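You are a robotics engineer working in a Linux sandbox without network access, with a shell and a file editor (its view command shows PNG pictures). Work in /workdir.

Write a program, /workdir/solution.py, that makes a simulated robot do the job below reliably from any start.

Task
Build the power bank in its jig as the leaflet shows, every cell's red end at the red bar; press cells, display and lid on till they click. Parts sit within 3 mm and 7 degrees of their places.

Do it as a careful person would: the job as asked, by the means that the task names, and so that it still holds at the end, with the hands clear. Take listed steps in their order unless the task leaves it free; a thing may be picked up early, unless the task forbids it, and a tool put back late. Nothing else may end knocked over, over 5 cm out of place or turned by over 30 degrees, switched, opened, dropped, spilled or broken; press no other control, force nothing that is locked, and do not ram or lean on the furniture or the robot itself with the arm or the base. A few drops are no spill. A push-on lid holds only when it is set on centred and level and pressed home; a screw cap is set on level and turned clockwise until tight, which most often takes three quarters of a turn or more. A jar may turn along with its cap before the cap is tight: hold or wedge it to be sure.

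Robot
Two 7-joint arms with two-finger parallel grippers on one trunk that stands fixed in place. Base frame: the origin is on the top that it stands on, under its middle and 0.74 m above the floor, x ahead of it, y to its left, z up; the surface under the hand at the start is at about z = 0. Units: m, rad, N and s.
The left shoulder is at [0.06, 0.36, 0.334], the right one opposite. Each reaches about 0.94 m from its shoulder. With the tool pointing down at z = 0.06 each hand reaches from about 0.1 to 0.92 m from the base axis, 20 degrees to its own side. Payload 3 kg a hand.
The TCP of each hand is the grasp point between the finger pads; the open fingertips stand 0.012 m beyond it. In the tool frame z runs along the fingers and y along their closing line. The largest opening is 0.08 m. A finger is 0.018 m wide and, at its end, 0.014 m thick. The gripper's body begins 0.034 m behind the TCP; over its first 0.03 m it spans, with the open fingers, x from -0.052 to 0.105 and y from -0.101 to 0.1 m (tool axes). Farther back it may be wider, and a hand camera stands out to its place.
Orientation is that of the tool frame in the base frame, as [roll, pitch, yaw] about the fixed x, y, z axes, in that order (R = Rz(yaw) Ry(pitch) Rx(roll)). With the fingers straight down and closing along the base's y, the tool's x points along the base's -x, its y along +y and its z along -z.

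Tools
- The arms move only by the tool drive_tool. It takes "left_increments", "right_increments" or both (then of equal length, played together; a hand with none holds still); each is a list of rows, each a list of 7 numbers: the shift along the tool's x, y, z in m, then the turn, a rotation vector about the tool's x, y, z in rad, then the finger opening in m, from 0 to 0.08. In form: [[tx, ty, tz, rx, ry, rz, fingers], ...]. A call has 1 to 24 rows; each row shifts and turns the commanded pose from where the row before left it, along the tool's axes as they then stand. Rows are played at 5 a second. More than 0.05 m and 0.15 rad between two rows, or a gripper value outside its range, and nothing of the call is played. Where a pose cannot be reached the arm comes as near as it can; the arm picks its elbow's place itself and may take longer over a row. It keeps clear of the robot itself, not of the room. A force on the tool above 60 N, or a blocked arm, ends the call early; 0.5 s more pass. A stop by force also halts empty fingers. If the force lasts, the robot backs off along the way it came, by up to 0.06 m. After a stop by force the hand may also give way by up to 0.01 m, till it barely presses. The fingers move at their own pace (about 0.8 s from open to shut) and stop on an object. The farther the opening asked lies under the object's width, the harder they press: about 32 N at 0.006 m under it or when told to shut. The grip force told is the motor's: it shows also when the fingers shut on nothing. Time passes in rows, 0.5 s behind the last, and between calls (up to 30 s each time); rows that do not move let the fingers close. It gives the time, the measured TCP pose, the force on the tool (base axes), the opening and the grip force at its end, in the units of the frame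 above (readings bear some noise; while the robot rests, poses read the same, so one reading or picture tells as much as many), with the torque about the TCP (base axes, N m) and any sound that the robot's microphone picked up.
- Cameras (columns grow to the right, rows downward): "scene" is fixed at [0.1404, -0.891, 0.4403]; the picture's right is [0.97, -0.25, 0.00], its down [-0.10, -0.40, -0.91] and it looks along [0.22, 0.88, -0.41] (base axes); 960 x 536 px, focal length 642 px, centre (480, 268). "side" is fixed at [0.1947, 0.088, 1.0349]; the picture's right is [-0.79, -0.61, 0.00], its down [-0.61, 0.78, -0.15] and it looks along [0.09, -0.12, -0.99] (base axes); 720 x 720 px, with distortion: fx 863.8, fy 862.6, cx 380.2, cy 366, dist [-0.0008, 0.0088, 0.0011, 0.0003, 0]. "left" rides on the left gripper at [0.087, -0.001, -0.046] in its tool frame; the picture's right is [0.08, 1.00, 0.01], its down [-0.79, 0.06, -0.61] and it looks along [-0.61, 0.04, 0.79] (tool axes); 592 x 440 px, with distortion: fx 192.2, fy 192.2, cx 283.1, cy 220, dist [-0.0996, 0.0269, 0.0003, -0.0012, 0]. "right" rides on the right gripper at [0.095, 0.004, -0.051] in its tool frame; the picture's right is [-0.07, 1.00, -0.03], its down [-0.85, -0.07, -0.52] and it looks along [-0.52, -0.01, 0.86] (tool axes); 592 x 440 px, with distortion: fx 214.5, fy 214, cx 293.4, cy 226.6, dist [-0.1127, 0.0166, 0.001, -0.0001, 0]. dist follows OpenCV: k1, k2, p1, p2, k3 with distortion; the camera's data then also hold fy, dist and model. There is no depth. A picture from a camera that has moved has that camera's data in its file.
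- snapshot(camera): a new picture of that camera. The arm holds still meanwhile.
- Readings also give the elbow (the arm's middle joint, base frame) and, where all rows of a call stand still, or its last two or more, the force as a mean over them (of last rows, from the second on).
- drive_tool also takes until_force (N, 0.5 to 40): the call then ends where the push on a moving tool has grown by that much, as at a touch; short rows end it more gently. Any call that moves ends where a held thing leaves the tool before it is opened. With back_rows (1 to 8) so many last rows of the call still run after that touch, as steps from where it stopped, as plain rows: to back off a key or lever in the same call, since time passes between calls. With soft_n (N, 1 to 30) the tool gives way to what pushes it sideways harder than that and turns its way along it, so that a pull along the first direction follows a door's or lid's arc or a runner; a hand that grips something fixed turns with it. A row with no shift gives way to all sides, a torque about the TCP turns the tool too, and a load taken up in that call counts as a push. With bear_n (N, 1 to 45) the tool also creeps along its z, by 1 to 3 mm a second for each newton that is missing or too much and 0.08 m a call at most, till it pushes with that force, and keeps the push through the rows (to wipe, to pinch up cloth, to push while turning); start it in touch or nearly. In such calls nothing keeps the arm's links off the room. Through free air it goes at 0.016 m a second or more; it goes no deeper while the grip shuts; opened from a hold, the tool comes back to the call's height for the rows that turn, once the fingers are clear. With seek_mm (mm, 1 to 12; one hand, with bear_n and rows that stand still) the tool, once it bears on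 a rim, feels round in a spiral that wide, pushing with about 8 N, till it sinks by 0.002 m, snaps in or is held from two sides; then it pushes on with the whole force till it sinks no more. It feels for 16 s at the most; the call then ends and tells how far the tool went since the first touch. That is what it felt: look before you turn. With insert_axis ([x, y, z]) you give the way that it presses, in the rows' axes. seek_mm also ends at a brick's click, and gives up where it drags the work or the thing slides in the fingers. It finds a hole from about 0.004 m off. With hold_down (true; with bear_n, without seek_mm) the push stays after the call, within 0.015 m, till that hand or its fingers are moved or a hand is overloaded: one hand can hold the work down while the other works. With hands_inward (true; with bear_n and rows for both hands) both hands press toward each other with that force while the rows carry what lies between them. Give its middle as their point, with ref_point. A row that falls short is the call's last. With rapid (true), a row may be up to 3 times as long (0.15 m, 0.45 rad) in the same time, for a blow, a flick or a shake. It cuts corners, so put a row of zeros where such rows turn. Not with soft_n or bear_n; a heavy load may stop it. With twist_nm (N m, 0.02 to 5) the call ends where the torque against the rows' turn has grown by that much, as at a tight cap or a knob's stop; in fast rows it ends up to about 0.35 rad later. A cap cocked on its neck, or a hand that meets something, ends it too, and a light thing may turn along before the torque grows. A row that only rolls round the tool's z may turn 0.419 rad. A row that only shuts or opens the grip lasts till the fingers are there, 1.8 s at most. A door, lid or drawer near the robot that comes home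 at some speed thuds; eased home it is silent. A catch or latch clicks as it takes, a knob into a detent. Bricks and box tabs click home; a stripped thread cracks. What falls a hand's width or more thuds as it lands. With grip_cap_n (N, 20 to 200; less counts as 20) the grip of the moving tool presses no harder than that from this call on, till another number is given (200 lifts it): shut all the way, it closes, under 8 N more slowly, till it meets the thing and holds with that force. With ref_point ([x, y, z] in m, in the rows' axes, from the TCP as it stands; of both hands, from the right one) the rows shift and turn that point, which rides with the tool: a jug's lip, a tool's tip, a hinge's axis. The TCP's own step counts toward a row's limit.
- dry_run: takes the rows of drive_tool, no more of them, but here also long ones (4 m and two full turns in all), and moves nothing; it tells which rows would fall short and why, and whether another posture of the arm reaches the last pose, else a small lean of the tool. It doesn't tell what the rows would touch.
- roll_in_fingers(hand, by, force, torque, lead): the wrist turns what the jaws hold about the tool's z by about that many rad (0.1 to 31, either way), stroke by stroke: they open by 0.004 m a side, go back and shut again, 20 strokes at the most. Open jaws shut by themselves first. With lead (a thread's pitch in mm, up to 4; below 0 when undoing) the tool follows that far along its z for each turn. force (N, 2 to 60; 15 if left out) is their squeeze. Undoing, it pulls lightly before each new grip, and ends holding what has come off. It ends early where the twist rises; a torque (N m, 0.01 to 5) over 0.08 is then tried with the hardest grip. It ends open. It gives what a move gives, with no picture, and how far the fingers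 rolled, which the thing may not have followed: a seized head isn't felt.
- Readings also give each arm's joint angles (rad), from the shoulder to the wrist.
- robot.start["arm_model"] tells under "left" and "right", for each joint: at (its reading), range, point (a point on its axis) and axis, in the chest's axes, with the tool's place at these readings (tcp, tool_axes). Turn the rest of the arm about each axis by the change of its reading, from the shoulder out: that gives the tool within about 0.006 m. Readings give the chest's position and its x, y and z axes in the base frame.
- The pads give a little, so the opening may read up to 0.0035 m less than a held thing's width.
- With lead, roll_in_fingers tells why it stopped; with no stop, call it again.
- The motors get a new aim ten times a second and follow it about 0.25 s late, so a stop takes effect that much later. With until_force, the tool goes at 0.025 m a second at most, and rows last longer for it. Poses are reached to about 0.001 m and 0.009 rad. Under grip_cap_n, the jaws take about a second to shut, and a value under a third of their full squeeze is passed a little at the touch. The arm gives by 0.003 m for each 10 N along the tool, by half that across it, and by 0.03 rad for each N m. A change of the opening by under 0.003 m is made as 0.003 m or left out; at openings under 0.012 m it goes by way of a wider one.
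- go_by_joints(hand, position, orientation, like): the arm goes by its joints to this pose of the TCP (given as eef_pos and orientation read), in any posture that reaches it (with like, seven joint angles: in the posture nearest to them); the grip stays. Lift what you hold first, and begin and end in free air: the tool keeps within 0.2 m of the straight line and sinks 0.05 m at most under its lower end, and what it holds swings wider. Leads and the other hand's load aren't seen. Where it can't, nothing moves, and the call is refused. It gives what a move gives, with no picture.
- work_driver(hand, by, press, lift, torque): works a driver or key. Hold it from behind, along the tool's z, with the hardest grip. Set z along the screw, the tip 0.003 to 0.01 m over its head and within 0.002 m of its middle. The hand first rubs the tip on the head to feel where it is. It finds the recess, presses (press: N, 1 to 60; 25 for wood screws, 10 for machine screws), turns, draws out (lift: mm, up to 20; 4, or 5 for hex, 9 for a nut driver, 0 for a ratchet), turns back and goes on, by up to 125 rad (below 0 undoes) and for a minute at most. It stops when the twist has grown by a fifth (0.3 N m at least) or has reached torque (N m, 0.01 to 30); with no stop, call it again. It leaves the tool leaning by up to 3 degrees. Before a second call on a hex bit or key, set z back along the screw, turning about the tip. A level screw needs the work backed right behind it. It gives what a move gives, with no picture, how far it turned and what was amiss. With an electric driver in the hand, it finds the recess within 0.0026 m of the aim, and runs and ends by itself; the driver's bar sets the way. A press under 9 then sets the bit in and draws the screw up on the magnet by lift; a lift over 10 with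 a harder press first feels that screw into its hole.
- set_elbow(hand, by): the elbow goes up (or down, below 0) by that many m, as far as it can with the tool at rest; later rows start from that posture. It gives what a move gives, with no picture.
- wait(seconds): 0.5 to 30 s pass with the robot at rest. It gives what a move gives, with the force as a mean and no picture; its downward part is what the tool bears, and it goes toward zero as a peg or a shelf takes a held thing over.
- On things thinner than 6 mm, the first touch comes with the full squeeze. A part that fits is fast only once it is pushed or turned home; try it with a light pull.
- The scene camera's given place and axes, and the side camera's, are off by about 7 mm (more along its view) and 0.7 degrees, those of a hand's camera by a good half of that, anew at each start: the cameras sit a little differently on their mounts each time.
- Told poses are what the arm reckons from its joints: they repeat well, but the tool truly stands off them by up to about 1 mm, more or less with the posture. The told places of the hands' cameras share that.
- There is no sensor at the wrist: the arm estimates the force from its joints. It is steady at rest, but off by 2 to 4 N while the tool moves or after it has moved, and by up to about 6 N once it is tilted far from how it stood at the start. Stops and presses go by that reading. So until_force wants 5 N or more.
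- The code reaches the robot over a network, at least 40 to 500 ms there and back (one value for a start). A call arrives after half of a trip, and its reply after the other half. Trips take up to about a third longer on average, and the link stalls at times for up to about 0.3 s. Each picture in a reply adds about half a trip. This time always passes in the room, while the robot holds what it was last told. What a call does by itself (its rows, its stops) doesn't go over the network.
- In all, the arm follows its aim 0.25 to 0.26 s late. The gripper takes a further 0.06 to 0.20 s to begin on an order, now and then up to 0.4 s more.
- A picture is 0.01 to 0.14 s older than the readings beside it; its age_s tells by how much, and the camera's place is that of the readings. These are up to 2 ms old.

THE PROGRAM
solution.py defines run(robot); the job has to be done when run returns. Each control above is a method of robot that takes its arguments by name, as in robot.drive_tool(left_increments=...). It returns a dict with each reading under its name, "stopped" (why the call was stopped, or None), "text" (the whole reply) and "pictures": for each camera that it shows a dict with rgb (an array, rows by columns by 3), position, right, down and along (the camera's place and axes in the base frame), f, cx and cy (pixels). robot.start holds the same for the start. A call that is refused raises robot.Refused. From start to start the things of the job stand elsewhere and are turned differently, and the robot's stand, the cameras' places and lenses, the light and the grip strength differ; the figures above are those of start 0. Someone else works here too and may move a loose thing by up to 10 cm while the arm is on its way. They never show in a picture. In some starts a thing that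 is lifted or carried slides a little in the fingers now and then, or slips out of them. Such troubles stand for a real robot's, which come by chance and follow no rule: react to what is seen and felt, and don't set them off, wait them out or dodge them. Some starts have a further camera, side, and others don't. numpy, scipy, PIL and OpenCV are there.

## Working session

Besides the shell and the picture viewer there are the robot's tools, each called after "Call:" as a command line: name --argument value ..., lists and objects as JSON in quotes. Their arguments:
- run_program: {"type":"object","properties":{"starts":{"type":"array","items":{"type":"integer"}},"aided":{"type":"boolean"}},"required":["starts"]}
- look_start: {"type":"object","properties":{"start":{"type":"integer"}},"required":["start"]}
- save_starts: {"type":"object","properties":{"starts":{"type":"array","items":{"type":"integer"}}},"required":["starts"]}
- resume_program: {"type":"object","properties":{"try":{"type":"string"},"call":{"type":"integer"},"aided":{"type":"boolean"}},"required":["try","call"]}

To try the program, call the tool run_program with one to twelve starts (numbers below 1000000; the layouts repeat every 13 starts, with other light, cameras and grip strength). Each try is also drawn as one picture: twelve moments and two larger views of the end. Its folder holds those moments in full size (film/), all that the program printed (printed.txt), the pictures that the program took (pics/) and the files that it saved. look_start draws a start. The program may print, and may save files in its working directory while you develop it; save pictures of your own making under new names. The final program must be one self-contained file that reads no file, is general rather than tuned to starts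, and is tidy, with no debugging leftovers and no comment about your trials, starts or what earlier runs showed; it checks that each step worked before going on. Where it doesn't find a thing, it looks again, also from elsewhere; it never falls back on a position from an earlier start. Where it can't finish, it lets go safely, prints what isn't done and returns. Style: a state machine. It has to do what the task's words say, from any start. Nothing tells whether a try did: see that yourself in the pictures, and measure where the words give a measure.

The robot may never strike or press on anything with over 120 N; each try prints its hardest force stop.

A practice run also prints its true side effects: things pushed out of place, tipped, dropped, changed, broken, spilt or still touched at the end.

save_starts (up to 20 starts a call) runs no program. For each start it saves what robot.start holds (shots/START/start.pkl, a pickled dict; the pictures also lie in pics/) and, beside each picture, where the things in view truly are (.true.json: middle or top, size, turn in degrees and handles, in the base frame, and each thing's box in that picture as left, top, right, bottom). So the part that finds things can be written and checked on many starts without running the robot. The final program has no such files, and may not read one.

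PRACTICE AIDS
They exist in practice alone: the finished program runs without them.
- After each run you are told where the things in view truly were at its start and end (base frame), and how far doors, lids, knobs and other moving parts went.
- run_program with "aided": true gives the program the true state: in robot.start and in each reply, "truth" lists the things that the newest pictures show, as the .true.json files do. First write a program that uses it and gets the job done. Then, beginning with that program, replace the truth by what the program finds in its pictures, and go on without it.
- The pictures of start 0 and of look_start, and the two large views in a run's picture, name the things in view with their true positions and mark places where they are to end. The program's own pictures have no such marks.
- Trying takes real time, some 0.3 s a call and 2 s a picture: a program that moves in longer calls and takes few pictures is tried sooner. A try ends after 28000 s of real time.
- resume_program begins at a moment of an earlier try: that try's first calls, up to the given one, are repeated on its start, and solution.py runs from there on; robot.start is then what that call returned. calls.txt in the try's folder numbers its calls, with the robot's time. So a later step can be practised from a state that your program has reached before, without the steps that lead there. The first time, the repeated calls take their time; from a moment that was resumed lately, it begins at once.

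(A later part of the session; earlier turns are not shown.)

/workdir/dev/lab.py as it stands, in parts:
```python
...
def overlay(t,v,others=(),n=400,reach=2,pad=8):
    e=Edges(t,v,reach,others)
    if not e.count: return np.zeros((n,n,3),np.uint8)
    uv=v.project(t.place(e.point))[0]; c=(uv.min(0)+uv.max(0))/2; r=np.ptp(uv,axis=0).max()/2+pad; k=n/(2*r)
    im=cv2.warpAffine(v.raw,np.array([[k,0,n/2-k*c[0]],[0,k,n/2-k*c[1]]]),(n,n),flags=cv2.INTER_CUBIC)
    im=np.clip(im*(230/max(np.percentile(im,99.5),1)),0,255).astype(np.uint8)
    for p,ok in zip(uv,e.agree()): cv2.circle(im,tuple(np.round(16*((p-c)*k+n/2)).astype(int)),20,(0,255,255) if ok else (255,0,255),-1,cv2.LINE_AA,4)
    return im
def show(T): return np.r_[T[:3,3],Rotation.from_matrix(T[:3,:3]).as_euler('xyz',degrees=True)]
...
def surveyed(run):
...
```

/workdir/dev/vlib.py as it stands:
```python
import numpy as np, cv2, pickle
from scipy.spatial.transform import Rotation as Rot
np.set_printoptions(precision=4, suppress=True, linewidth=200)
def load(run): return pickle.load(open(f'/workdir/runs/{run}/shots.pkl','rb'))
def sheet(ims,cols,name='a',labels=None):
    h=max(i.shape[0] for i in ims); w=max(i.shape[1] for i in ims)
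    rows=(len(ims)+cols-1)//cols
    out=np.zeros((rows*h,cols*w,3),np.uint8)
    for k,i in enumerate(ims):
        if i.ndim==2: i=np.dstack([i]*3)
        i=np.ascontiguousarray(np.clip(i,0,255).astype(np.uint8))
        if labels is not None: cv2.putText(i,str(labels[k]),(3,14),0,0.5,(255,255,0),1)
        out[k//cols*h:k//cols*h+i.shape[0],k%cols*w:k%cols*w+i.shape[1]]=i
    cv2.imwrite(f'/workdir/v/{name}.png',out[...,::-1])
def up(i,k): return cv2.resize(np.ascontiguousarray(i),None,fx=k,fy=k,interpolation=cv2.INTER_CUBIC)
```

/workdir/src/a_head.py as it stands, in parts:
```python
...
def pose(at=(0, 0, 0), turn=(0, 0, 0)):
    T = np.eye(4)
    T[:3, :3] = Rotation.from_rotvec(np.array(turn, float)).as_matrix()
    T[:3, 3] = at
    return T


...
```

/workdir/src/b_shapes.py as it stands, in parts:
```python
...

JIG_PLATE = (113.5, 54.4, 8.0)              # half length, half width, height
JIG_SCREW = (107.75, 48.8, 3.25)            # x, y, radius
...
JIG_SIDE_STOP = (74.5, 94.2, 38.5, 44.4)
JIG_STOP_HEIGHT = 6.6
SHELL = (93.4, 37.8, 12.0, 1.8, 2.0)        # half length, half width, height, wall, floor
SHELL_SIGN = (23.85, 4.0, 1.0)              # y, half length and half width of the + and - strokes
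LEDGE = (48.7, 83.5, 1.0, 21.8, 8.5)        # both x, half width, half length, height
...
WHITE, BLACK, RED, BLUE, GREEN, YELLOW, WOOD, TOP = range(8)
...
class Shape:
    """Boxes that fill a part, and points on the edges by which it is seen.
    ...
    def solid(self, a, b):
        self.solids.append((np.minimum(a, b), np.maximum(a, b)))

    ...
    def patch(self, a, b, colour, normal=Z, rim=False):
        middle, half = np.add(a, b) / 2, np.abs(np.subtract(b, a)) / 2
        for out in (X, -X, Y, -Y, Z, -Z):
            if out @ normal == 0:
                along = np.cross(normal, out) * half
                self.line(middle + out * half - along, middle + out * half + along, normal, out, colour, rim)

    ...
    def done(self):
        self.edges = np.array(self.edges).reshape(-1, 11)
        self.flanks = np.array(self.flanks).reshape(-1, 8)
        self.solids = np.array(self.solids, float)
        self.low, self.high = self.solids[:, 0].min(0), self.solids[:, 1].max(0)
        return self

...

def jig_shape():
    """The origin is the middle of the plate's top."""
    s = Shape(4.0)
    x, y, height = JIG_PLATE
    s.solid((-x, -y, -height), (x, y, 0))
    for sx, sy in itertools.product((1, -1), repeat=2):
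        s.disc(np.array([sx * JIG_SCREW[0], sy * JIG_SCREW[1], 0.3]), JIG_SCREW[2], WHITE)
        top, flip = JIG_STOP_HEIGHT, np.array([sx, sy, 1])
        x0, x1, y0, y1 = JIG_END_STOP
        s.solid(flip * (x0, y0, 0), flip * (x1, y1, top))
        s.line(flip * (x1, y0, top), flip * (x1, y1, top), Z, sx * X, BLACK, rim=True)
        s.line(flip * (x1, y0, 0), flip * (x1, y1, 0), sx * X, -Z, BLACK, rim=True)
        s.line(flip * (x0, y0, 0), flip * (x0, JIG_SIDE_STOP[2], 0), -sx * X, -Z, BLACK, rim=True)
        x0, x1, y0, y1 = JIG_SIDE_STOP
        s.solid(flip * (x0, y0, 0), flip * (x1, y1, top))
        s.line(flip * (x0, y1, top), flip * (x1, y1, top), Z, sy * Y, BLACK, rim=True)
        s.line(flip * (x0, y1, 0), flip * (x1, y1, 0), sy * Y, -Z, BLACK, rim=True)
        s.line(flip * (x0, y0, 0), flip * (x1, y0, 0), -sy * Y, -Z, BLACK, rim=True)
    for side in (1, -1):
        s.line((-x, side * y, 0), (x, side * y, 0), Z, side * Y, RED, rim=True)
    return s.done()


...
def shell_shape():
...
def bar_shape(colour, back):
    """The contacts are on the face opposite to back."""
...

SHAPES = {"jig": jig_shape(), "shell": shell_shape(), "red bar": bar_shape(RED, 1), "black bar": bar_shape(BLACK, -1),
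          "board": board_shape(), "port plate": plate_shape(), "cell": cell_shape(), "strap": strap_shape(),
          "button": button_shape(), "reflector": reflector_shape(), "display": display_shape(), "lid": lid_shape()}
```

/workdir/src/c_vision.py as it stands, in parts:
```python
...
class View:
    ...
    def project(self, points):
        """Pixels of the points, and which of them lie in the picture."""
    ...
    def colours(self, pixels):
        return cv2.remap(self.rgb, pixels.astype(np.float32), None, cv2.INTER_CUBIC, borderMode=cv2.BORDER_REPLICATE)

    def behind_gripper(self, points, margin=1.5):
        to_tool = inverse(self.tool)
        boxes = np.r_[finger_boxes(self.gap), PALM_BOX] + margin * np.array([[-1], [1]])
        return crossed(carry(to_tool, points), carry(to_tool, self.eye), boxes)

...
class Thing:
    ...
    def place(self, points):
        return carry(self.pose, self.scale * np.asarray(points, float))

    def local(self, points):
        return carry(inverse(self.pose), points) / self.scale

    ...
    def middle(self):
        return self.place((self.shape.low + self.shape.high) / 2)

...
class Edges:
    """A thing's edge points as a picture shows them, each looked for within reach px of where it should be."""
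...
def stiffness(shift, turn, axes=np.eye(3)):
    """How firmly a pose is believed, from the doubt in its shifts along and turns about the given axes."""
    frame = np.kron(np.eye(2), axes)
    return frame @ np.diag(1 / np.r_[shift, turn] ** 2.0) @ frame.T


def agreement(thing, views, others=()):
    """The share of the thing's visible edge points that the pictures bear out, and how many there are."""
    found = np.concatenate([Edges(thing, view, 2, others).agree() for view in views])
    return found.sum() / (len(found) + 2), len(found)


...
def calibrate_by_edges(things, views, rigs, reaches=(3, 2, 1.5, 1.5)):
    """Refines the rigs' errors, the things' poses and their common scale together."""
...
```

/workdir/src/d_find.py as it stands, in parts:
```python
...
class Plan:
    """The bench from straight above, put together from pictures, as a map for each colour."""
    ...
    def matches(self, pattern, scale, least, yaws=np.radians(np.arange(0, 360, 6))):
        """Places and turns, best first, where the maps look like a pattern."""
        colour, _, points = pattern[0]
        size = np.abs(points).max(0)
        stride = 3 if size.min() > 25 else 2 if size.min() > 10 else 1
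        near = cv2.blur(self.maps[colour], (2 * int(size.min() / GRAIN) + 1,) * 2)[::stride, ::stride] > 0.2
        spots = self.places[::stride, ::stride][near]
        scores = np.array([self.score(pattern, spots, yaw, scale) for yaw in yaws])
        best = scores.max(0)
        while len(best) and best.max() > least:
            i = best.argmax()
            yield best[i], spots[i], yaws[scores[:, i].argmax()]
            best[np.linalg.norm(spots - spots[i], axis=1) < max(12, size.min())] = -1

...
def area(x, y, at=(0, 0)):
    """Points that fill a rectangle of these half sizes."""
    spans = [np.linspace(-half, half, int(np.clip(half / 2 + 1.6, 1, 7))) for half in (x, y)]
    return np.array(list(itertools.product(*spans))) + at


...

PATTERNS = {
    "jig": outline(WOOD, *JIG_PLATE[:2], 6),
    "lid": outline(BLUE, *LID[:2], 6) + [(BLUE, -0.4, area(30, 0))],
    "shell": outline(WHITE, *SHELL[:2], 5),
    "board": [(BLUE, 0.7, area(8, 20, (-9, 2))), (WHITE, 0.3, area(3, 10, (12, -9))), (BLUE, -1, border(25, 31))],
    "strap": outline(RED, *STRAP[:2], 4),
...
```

View /workdir/v/a.png

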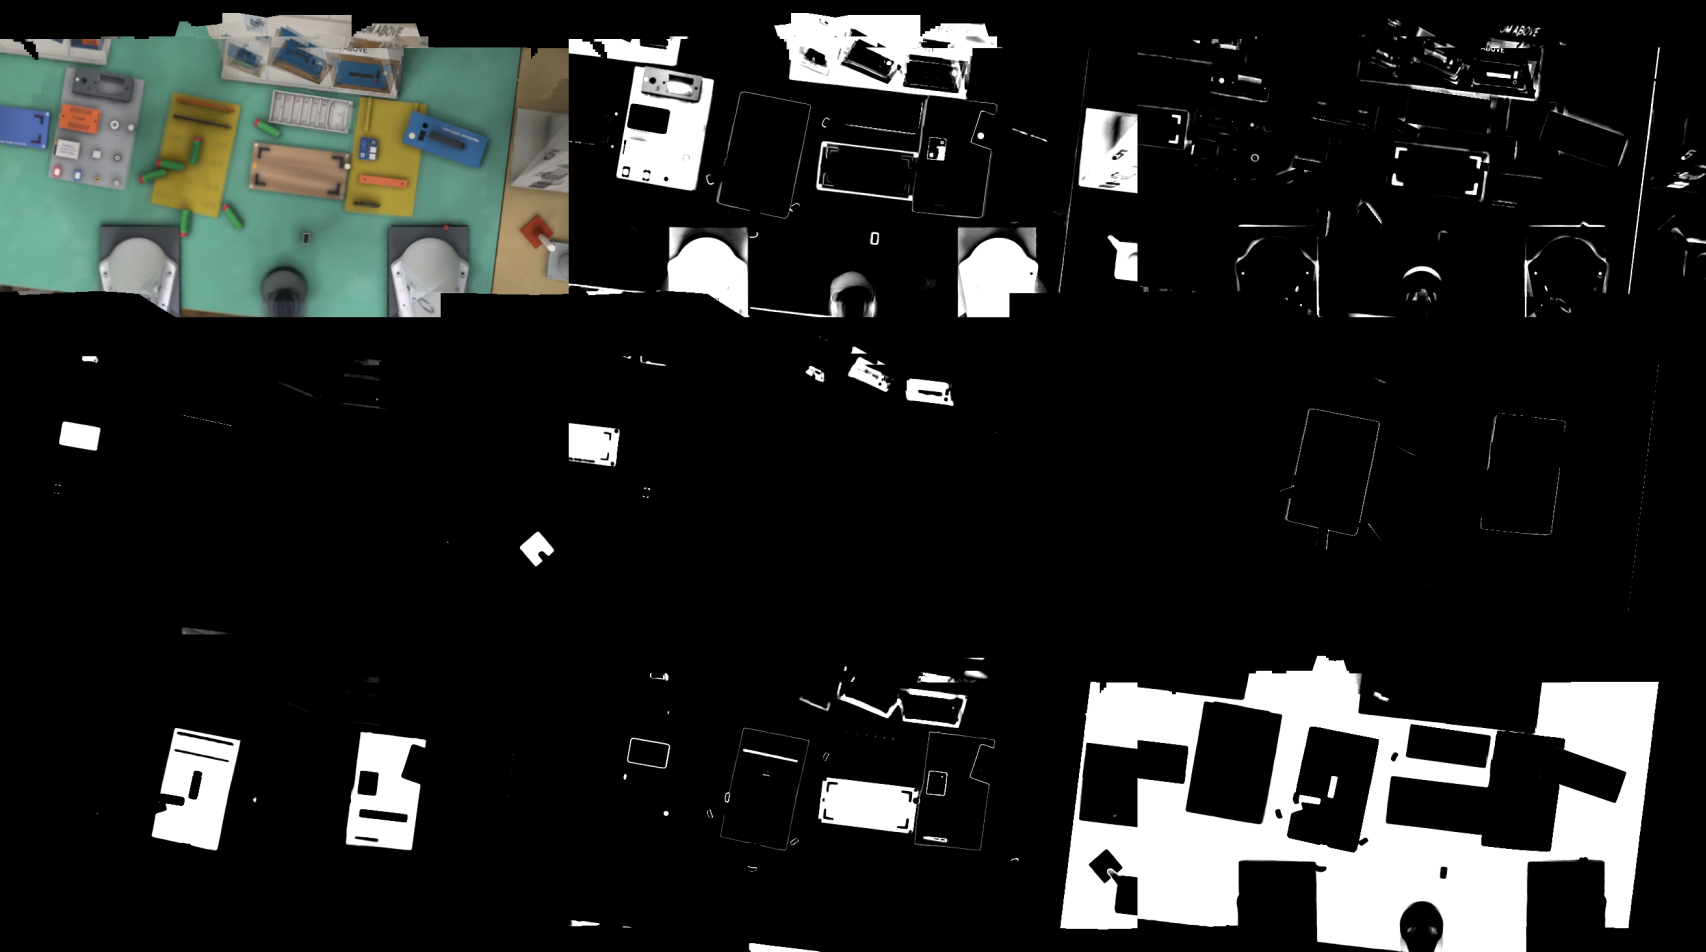

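```bash
cd /workdir && python - <<'E'
p='/workdir/src/b_shapes.py'; s=open(p).read()
s=s.replace('''JIG_STOP_HEIGHT = 6.6
''','''JIG_STOP_HEIGHT = 6.6
JIG_MARK = -103.8                           # x of the yellow triangle
''')
s=s.replace('''JIG_PLATE = (113.5''','''LEAFLET = (198.6, 288.0, np.radians(60))    # half width, length up the sheet, slope
JIG_PLATE = (113.5''')
s=s.replace('''def jig_shape():''','''def leaflet_shape():
    """The origin is the middle of the sheet's lower edge, and y runs up the sheet."""
    s = Shape(8.0)
    x, y, _ = LEAFLET
    s.solid((-x, 0, -4), (x, y, 0))
    s.solid((-0.6 * x, 0, -150), (0.6 * x, y, 0))
    s.patch((-x, 0, 0), (x, y, 0), WHITE)
    return s.done()


def jig_shape():''')
s=s.replace('''SHAPES = {"jig": jig_shape(), "shell": shell_shape(), "red bar": bar_shape(RED, 1), "black bar": bar_shape(BLACK, -1),
          "board"''','''SHAPES = {"leaflet": leaflet_shape(), "jig": jig_shape(), "shell": shell_shape(),
          "red bar": bar_shape(RED, 1), "black bar": bar_shape(BLACK, -1),
          "board"''')
open(p,'w').write(s)
p='/workdir/src/d_find.py'; s=open(p).read()
s=s.replace('''PATTERNS = {
''','''PATTERNS = {
    "leaflet": [(WHITE, 0.6, area(185, 0, (0, 7))), (WHITE, -0.6, area(185, 0, (0, -9)))]
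               + [(WHITE, weight, area(0, 15, (side * x, 30))) for side in (1, -1) for weight, x in ((0.2, 190), (-0.2, 235))],
''')
s=s.replace('''        size = np.abs(points).max(0)
        stride = 3 if size.min() > 25 else 2 if size.min() > 10 else 1''','''        size = np.abs(points).max(0)
        stride = 3 if size.max() > 80 else 2 if size.min() > 10 else 1''')
open(p,'w').write(s)
E
cat > dev/t4.py <<'E'
exec(open('lab.py').read())
ims=[];ims2=[]
for s in map(int,sys.argv[1:]):
    V,rigs,P,TH=surveyed(f'005_start{s}')
    plan=Plan(V,6); t0=time.time()
    sc,at,yaw=next(plan.matches(PATTERNS['jig'],1.01,0.25,np.radians(np.arange(0,180,3))))
    res=[]
    near=sorted(V,key=lambda v:np.linalg.norm(v.eye-at))[:8]
    for scale in np.arange(0.92,1.11,0.02):
        t=Thing('jig',pose((at[0],at[1],3),yaw*Z),scale)
        fit(t,near,stiffness((8,8,6),(.005,.005,.05)),reaches=(8,5,3,1.5)); res.append((agreement(t,near)[0],t))
    a,jig=max(res,key=lambda r:r[0]); t1=time.time()
    calibrate_by_edges([jig],V,list(rigs.values()))
    table=jig.pose[2,3]-8*jig.scale
    print(s,f'{t1-t0:.1f} {time.time()-t1:.1f}',np.array([r[0] for r in res]),show(jig.pose),f'{jig.scale:.4f} {TH[0].scale:.4f}',np.array(agreement(jig,V)))
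    for n,(sc,at,yaw) in zip(range(3),plan.matches(PATTERNS['leaflet'],jig.scale,0.3,np.radians(np.arange(-130,-50,2)))):
        t=Thing('leaflet',pose((at[0],at[1],table+2),yaw*Z)@pose(turn=LEAFLET[2]*X),jig.scale)
        fit(t,V,stiffness((20,20,1),(.05,.003,.05),pose(turn=yaw*Z)[:3,:3]),reaches=(12,8,5,3,1.5))
        print('   leaflet',round(sc,2),at[:2],show(t.pose),np.array(agreement(t,V)))
        if n==0: ims.append(overlay(t,max(V,key=lambda v:Edges(t,v,2).count)))
    g=np.dstack([*np.meshgrid(np.arange(-125,125,.6),np.arange(60,-60,-.6)),np.zeros((200,417))]); G=jig.place(g)
    ims2.append(np.median([v.colours(v.project(G)[0]) for v in near],0))
sheet(ims,4); sheet(ims2,4,'b')
E
cd dev && python t4.py 0 1 2 3 5 6 7 8 9 10 11 12
```

```text
0 1.0 0.1 [0.07 0.07 0.08 0.08 0.1  0.08 0.11 0.12 0.12 0.1 ] [ 466.42 -612.08   -1.95   -0.66   -0.05    3.34] 1.0517 0.9957 [  0.12 739.  ]
   leaflet 0.96 [516.  -42.4] [518.43 -46.08   1.32  48.48   0.11 -83.1 ] [   0.44 1095.  ]
   leaflet 0.77 [516.  -61.6] [518.21 -48.92   1.82  58.06  -0.55 -83.81] [   0.51 1084.  ]
   leaflet 0.77 [439.2 677.6] [434.85 686.72  -4.79  62.16  -0.39 -83.38] [  0.69 358.  ]
1 1.2 0.3 [0.3  0.32 0.36 0.42 0.44 0.67 0.91 0.73 0.52 0.44] [ 297.35 -172.22    2.82   -0.07    0.01   93.54] 1.0404 1.0439 [   0.9 4553. ]
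   leaflet 0.97 [ 516.  -152.8] [ 516.52 -156.22   -0.6    59.3     0.18  -85.73] [   0.9 1001. ]
   leaflet 0.8 [468.  562.4] [468.3  561.92  -2.34  59.19  -0.43 -86.69] [  0.92 340.  ]
   leaflet 0.75 [ 516.  -138.4] [ 516.52 -156.18   -0.6    59.11    0.18  -85.73] [   0.9 1001. ]
2 1.7 0.3 [0.45 0.72 0.92 0.65 0.46 0.32 0.29 0.4  0.3  0.18] [329.63  37.27   4.86   0.1   -0.08  86.35] 0.9541 0.9582 [   0.92 5580.  ]
   leaflet 0.8 [540.   63.2] [538.91  54.22   2.44  59.43   0.15 -93.69] [   0.72 1191.  ]
   leaflet 0.78 [535.2   0.8] [534.93  -5.89   2.46  59.8    0.12 -93.64] [   0.78 1203.  ]
   leaflet 0.76 [535.2  48.8] [538.91  54.22   2.44  59.43   0.15 -93.69] [   0.72 1191.  ]
3 1.7 0.4 [0.27 0.32 0.46 0.76 0.95 0.76 0.48 0.34 0.26 0.21] [336.04 -25.34   1.81   0.09   0.05  92.27] 0.9973 1.0011 [   0.93 5654.  ]
   leaflet 0.9 [554.4 -13.6] [554.69 -17.31  -0.87  54.82   0.09 -87.64] [   0.72 1051.  ]
   leaflet 0.73 [544.8 -23.2] [554.71 -17.35  -0.89  54.85   0.1  -87.63] [   0.72 1051.  ]
   leaflet 0.66 [ -26.4 -244. ] [ -26.4  -244.     -4.17   60.      0.    -84.  ] [0. 0.]
5 1.7 0.4 [0.48 0.7  0.88 0.7  0.5  0.42 0.39 0.38 0.24 0.21] [293.01  20.16  -0.27   0.12  -0.08  90.9 ] 0.9599 0.9636 [   0.88 5645.  ]
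   leaflet 0.8 [496.8  53.6] [500.51  52.51  -3.    60.07   0.16 -89.1 ] [   0.85 1552.  ]
   leaflet 0.8 [496.8  -8.8] [501.48  -6.28  -3.2   59.94   0.03 -89.16] [   0.88 1511.  ]
   leaflet 0.8 [ 328.8 -700. ] [ 325.56 -688.63   -4.5    60.93    0.16  -93.33] [  0.56 360.  ]
6 1.6 0.4 [0.21 0.24 0.3  0.34 0.43 0.56 0.84 0.91 0.62 0.42] [299.25 -36.31  -1.2    0.01  -0.02  83.12] 1.0522 1.0546 [   0.91 5633.  ]
   leaflet 0.99 [501.6 -66.4] [505.69 -69.25  -3.94  59.82   0.02 -96.86] [   0.87 1253.  ]
   leaflet 0.87 [501.6 -52. ] [507.14 -56.42  -3.82  66.69  -0.06 -96.94] [   0.81 1259.  ]
   leaflet 0.84 [501.6 -80.8] [505.69 -69.25  -3.95  59.82   0.02 -96.87] [   0.87 1254.  ]
7 1.6 0.3 [0.51 0.78 0.89 0.61 0.46 0.35 0.32 0.34 0.25 0.22] [328.02 -21.69  -0.15   0.12   0.    92.51] 0.9521 0.9529 [   0.93 5304.  ]
   leaflet 0.83 [530.4 -18.4] [538.79  -2.75  -2.25  59.63  -0.06 -88.65] [   0.82 1035.  ]
   leaflet 0.83 [530.4 -32.8] [540.13 -47.04  -2.49  59.14   0.09 -88.47] [   0.77 1055.  ]
   leaflet 0.81 [511.2 677.6] [511.07 684.69  -5.11  60.17  -0.22 -87.68] [  0.92 299.  ]
8 1.6 0.3 [0.15 0.25 0.18 0.3  0.37 0.5  0.67 0.94 0.77 0.54] [322.47 -69.92   4.26   0.19  -0.03  85.04] 1.0609 1.0653 [   0.92 5538.  ]
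   leaflet 0.99 [544.8  24.8] [545.61  17.98   0.91  60.91   0.34 -94.14] [   0.84 1034.  ]
   leaflet 0.96 [544.8  10.4] [545.6   17.98   0.92  60.91   0.34 -94.14] [   0.84 1034.  ]
   leaflet 0.75 [544.8  44. ] [545.58  17.97   0.96  60.8    0.34 -94.14] [   0.83 1033.  ]
9 1.7 0.3 [0.45 0.51 0.73 0.93 0.68 0.49 0.47 0.39 0.41 0.38] [288.29   9.09   5.19   0.24  -0.02  94.35] 0.9763 0.9797 [   0.94 5046.  ]
   leaflet 0.99 [506.4  -4. ] [507.     0.21   1.23  72.23   0.1  -85.28] [   0.79 1081.  ]
   leaflet 0.93 [506.4 -18.4] [507.63  -7.27   1.19  60.2   -0.04 -85.37] [   0.86 1078.  ]
   leaflet 0.83 [501.6  10.4] [506.93   0.96   1.24  71.79   0.07 -85.3 ] [   0.79 1080.  ]
10 1.6 0.3 [0.28 0.32 0.34 0.41 0.47 0.51 0.78 0.91 0.66 0.43] [258.16  -9.87   0.99   0.12   0.12  85.01] 1.0533 1.0546 [   0.92 5046.  ]
   leaflet 0.93 [463.2 -32.8] [466.15 -36.2   -2.77  60.04  -0.08 -95.04] [   0.9 1300. ]
   leaflet 0.78 [463.2 -47.2] [466.15 -36.2   -2.77  60.05  -0.08 -95.04] [   0.9 1300. ]
   leaflet 0.75 [463.2 -18.4] [467.35 -22.92  -2.82  66.18  -0.01 -95.01] [   0.83 1303.  ]
11 1.7 0.3 [0.33 0.38 0.56 0.9  0.74 0.47 0.41 0.35 0.28 0.22] [292.98   6.26   2.14   0.09   0.01  91.57] 0.9865 0.9904 [   0.93 5115.  ]
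   leaflet 1.0 [506.4  34.4] [513.38  28.    -1.06  60.26   0.07 -89.13] [  0.87 946.  ]
   leaflet 0.93 [506.4  20. ] [513.39  27.95  -1.06  60.13   0.07 -89.13] [  0.87 946.  ]
   leaflet 0.83 [506.4  48.8] [513.21  42.18  -1.1   59.61   0.05 -89.15] [  0.83 941.  ]
12 1.5 0.4 [0.28 0.39 0.66 0.93 0.73 0.46 0.32 0.27 0.29 0.18] [299.68 -80.72   5.97   0.13  -0.03  95.94] 0.9790 0.9797 [   0.9 5343. ]
   leaflet 0.87 [520.8 -90.4] [524.93 -82.69   2.21  60.76  -0.06 -81.81] [  0.86 924.  ]
   leaflet 0.79 [520.8 -76. ] [523.03 -69.63   2.24  60.    -0.02 -81.79] [  0.91 948.  ]
   leaflet 0.79 [444.  648.8] [441.53 651.41   1.86  60.37  -0.04 -84.09] [  0.94 232.  ]
```

```bash
cd /workdir && python - <<'E'
p='/workdir/src/b_shapes.py'; s=open(p).read()
s=s.replace("LEAFLET = (198.6, 288.0, np.radians(60))    # half width, length up the sheet, slope","LEAFLET = (212.0, 306.0, np.radians(60))    # half width, length up the sheet, slope; not scaled")
open(p,'w').write(s)
E
cat > dev/t5.py <<'E'
exec(open('lab.py').read())
ims=[]
for s in (1,3,6,9,12):
    V,rigs,P,TH=surveyed(f'005_start{s}')
    for kind in ('red bar','black bar','port plate'):
        t=[t for t in TH if t.kind==kind][0]; fit(t,V,stiffness((2,2,2),(.01,.01,.02)))
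        n,a=(Y,X) if 'bar' in kind else (X,Y); L=72 if 'bar' in kind else 36
        for side in (1,-1):
            v=max(V,key=lambda v:(v.project(t.middle)[1]&~v.behind_gripper(t.middle[None],10)[0])*side*(t.local(v.eye)@n)/np.linalg.norm(v.eye-t.middle)**2)
            u,w=np.meshgrid(np.linspace(-L,L,280),np.arange(24,-4,-L/140)); G=t.place(u[...,None]*a+w[...,None]*Z+side*1.15*n)
            ims.append(v.colours(v.project(G)[0])*1.3)
sheet(ims,6)
E
cd dev && python t5.py
```

```text
(no output)
```

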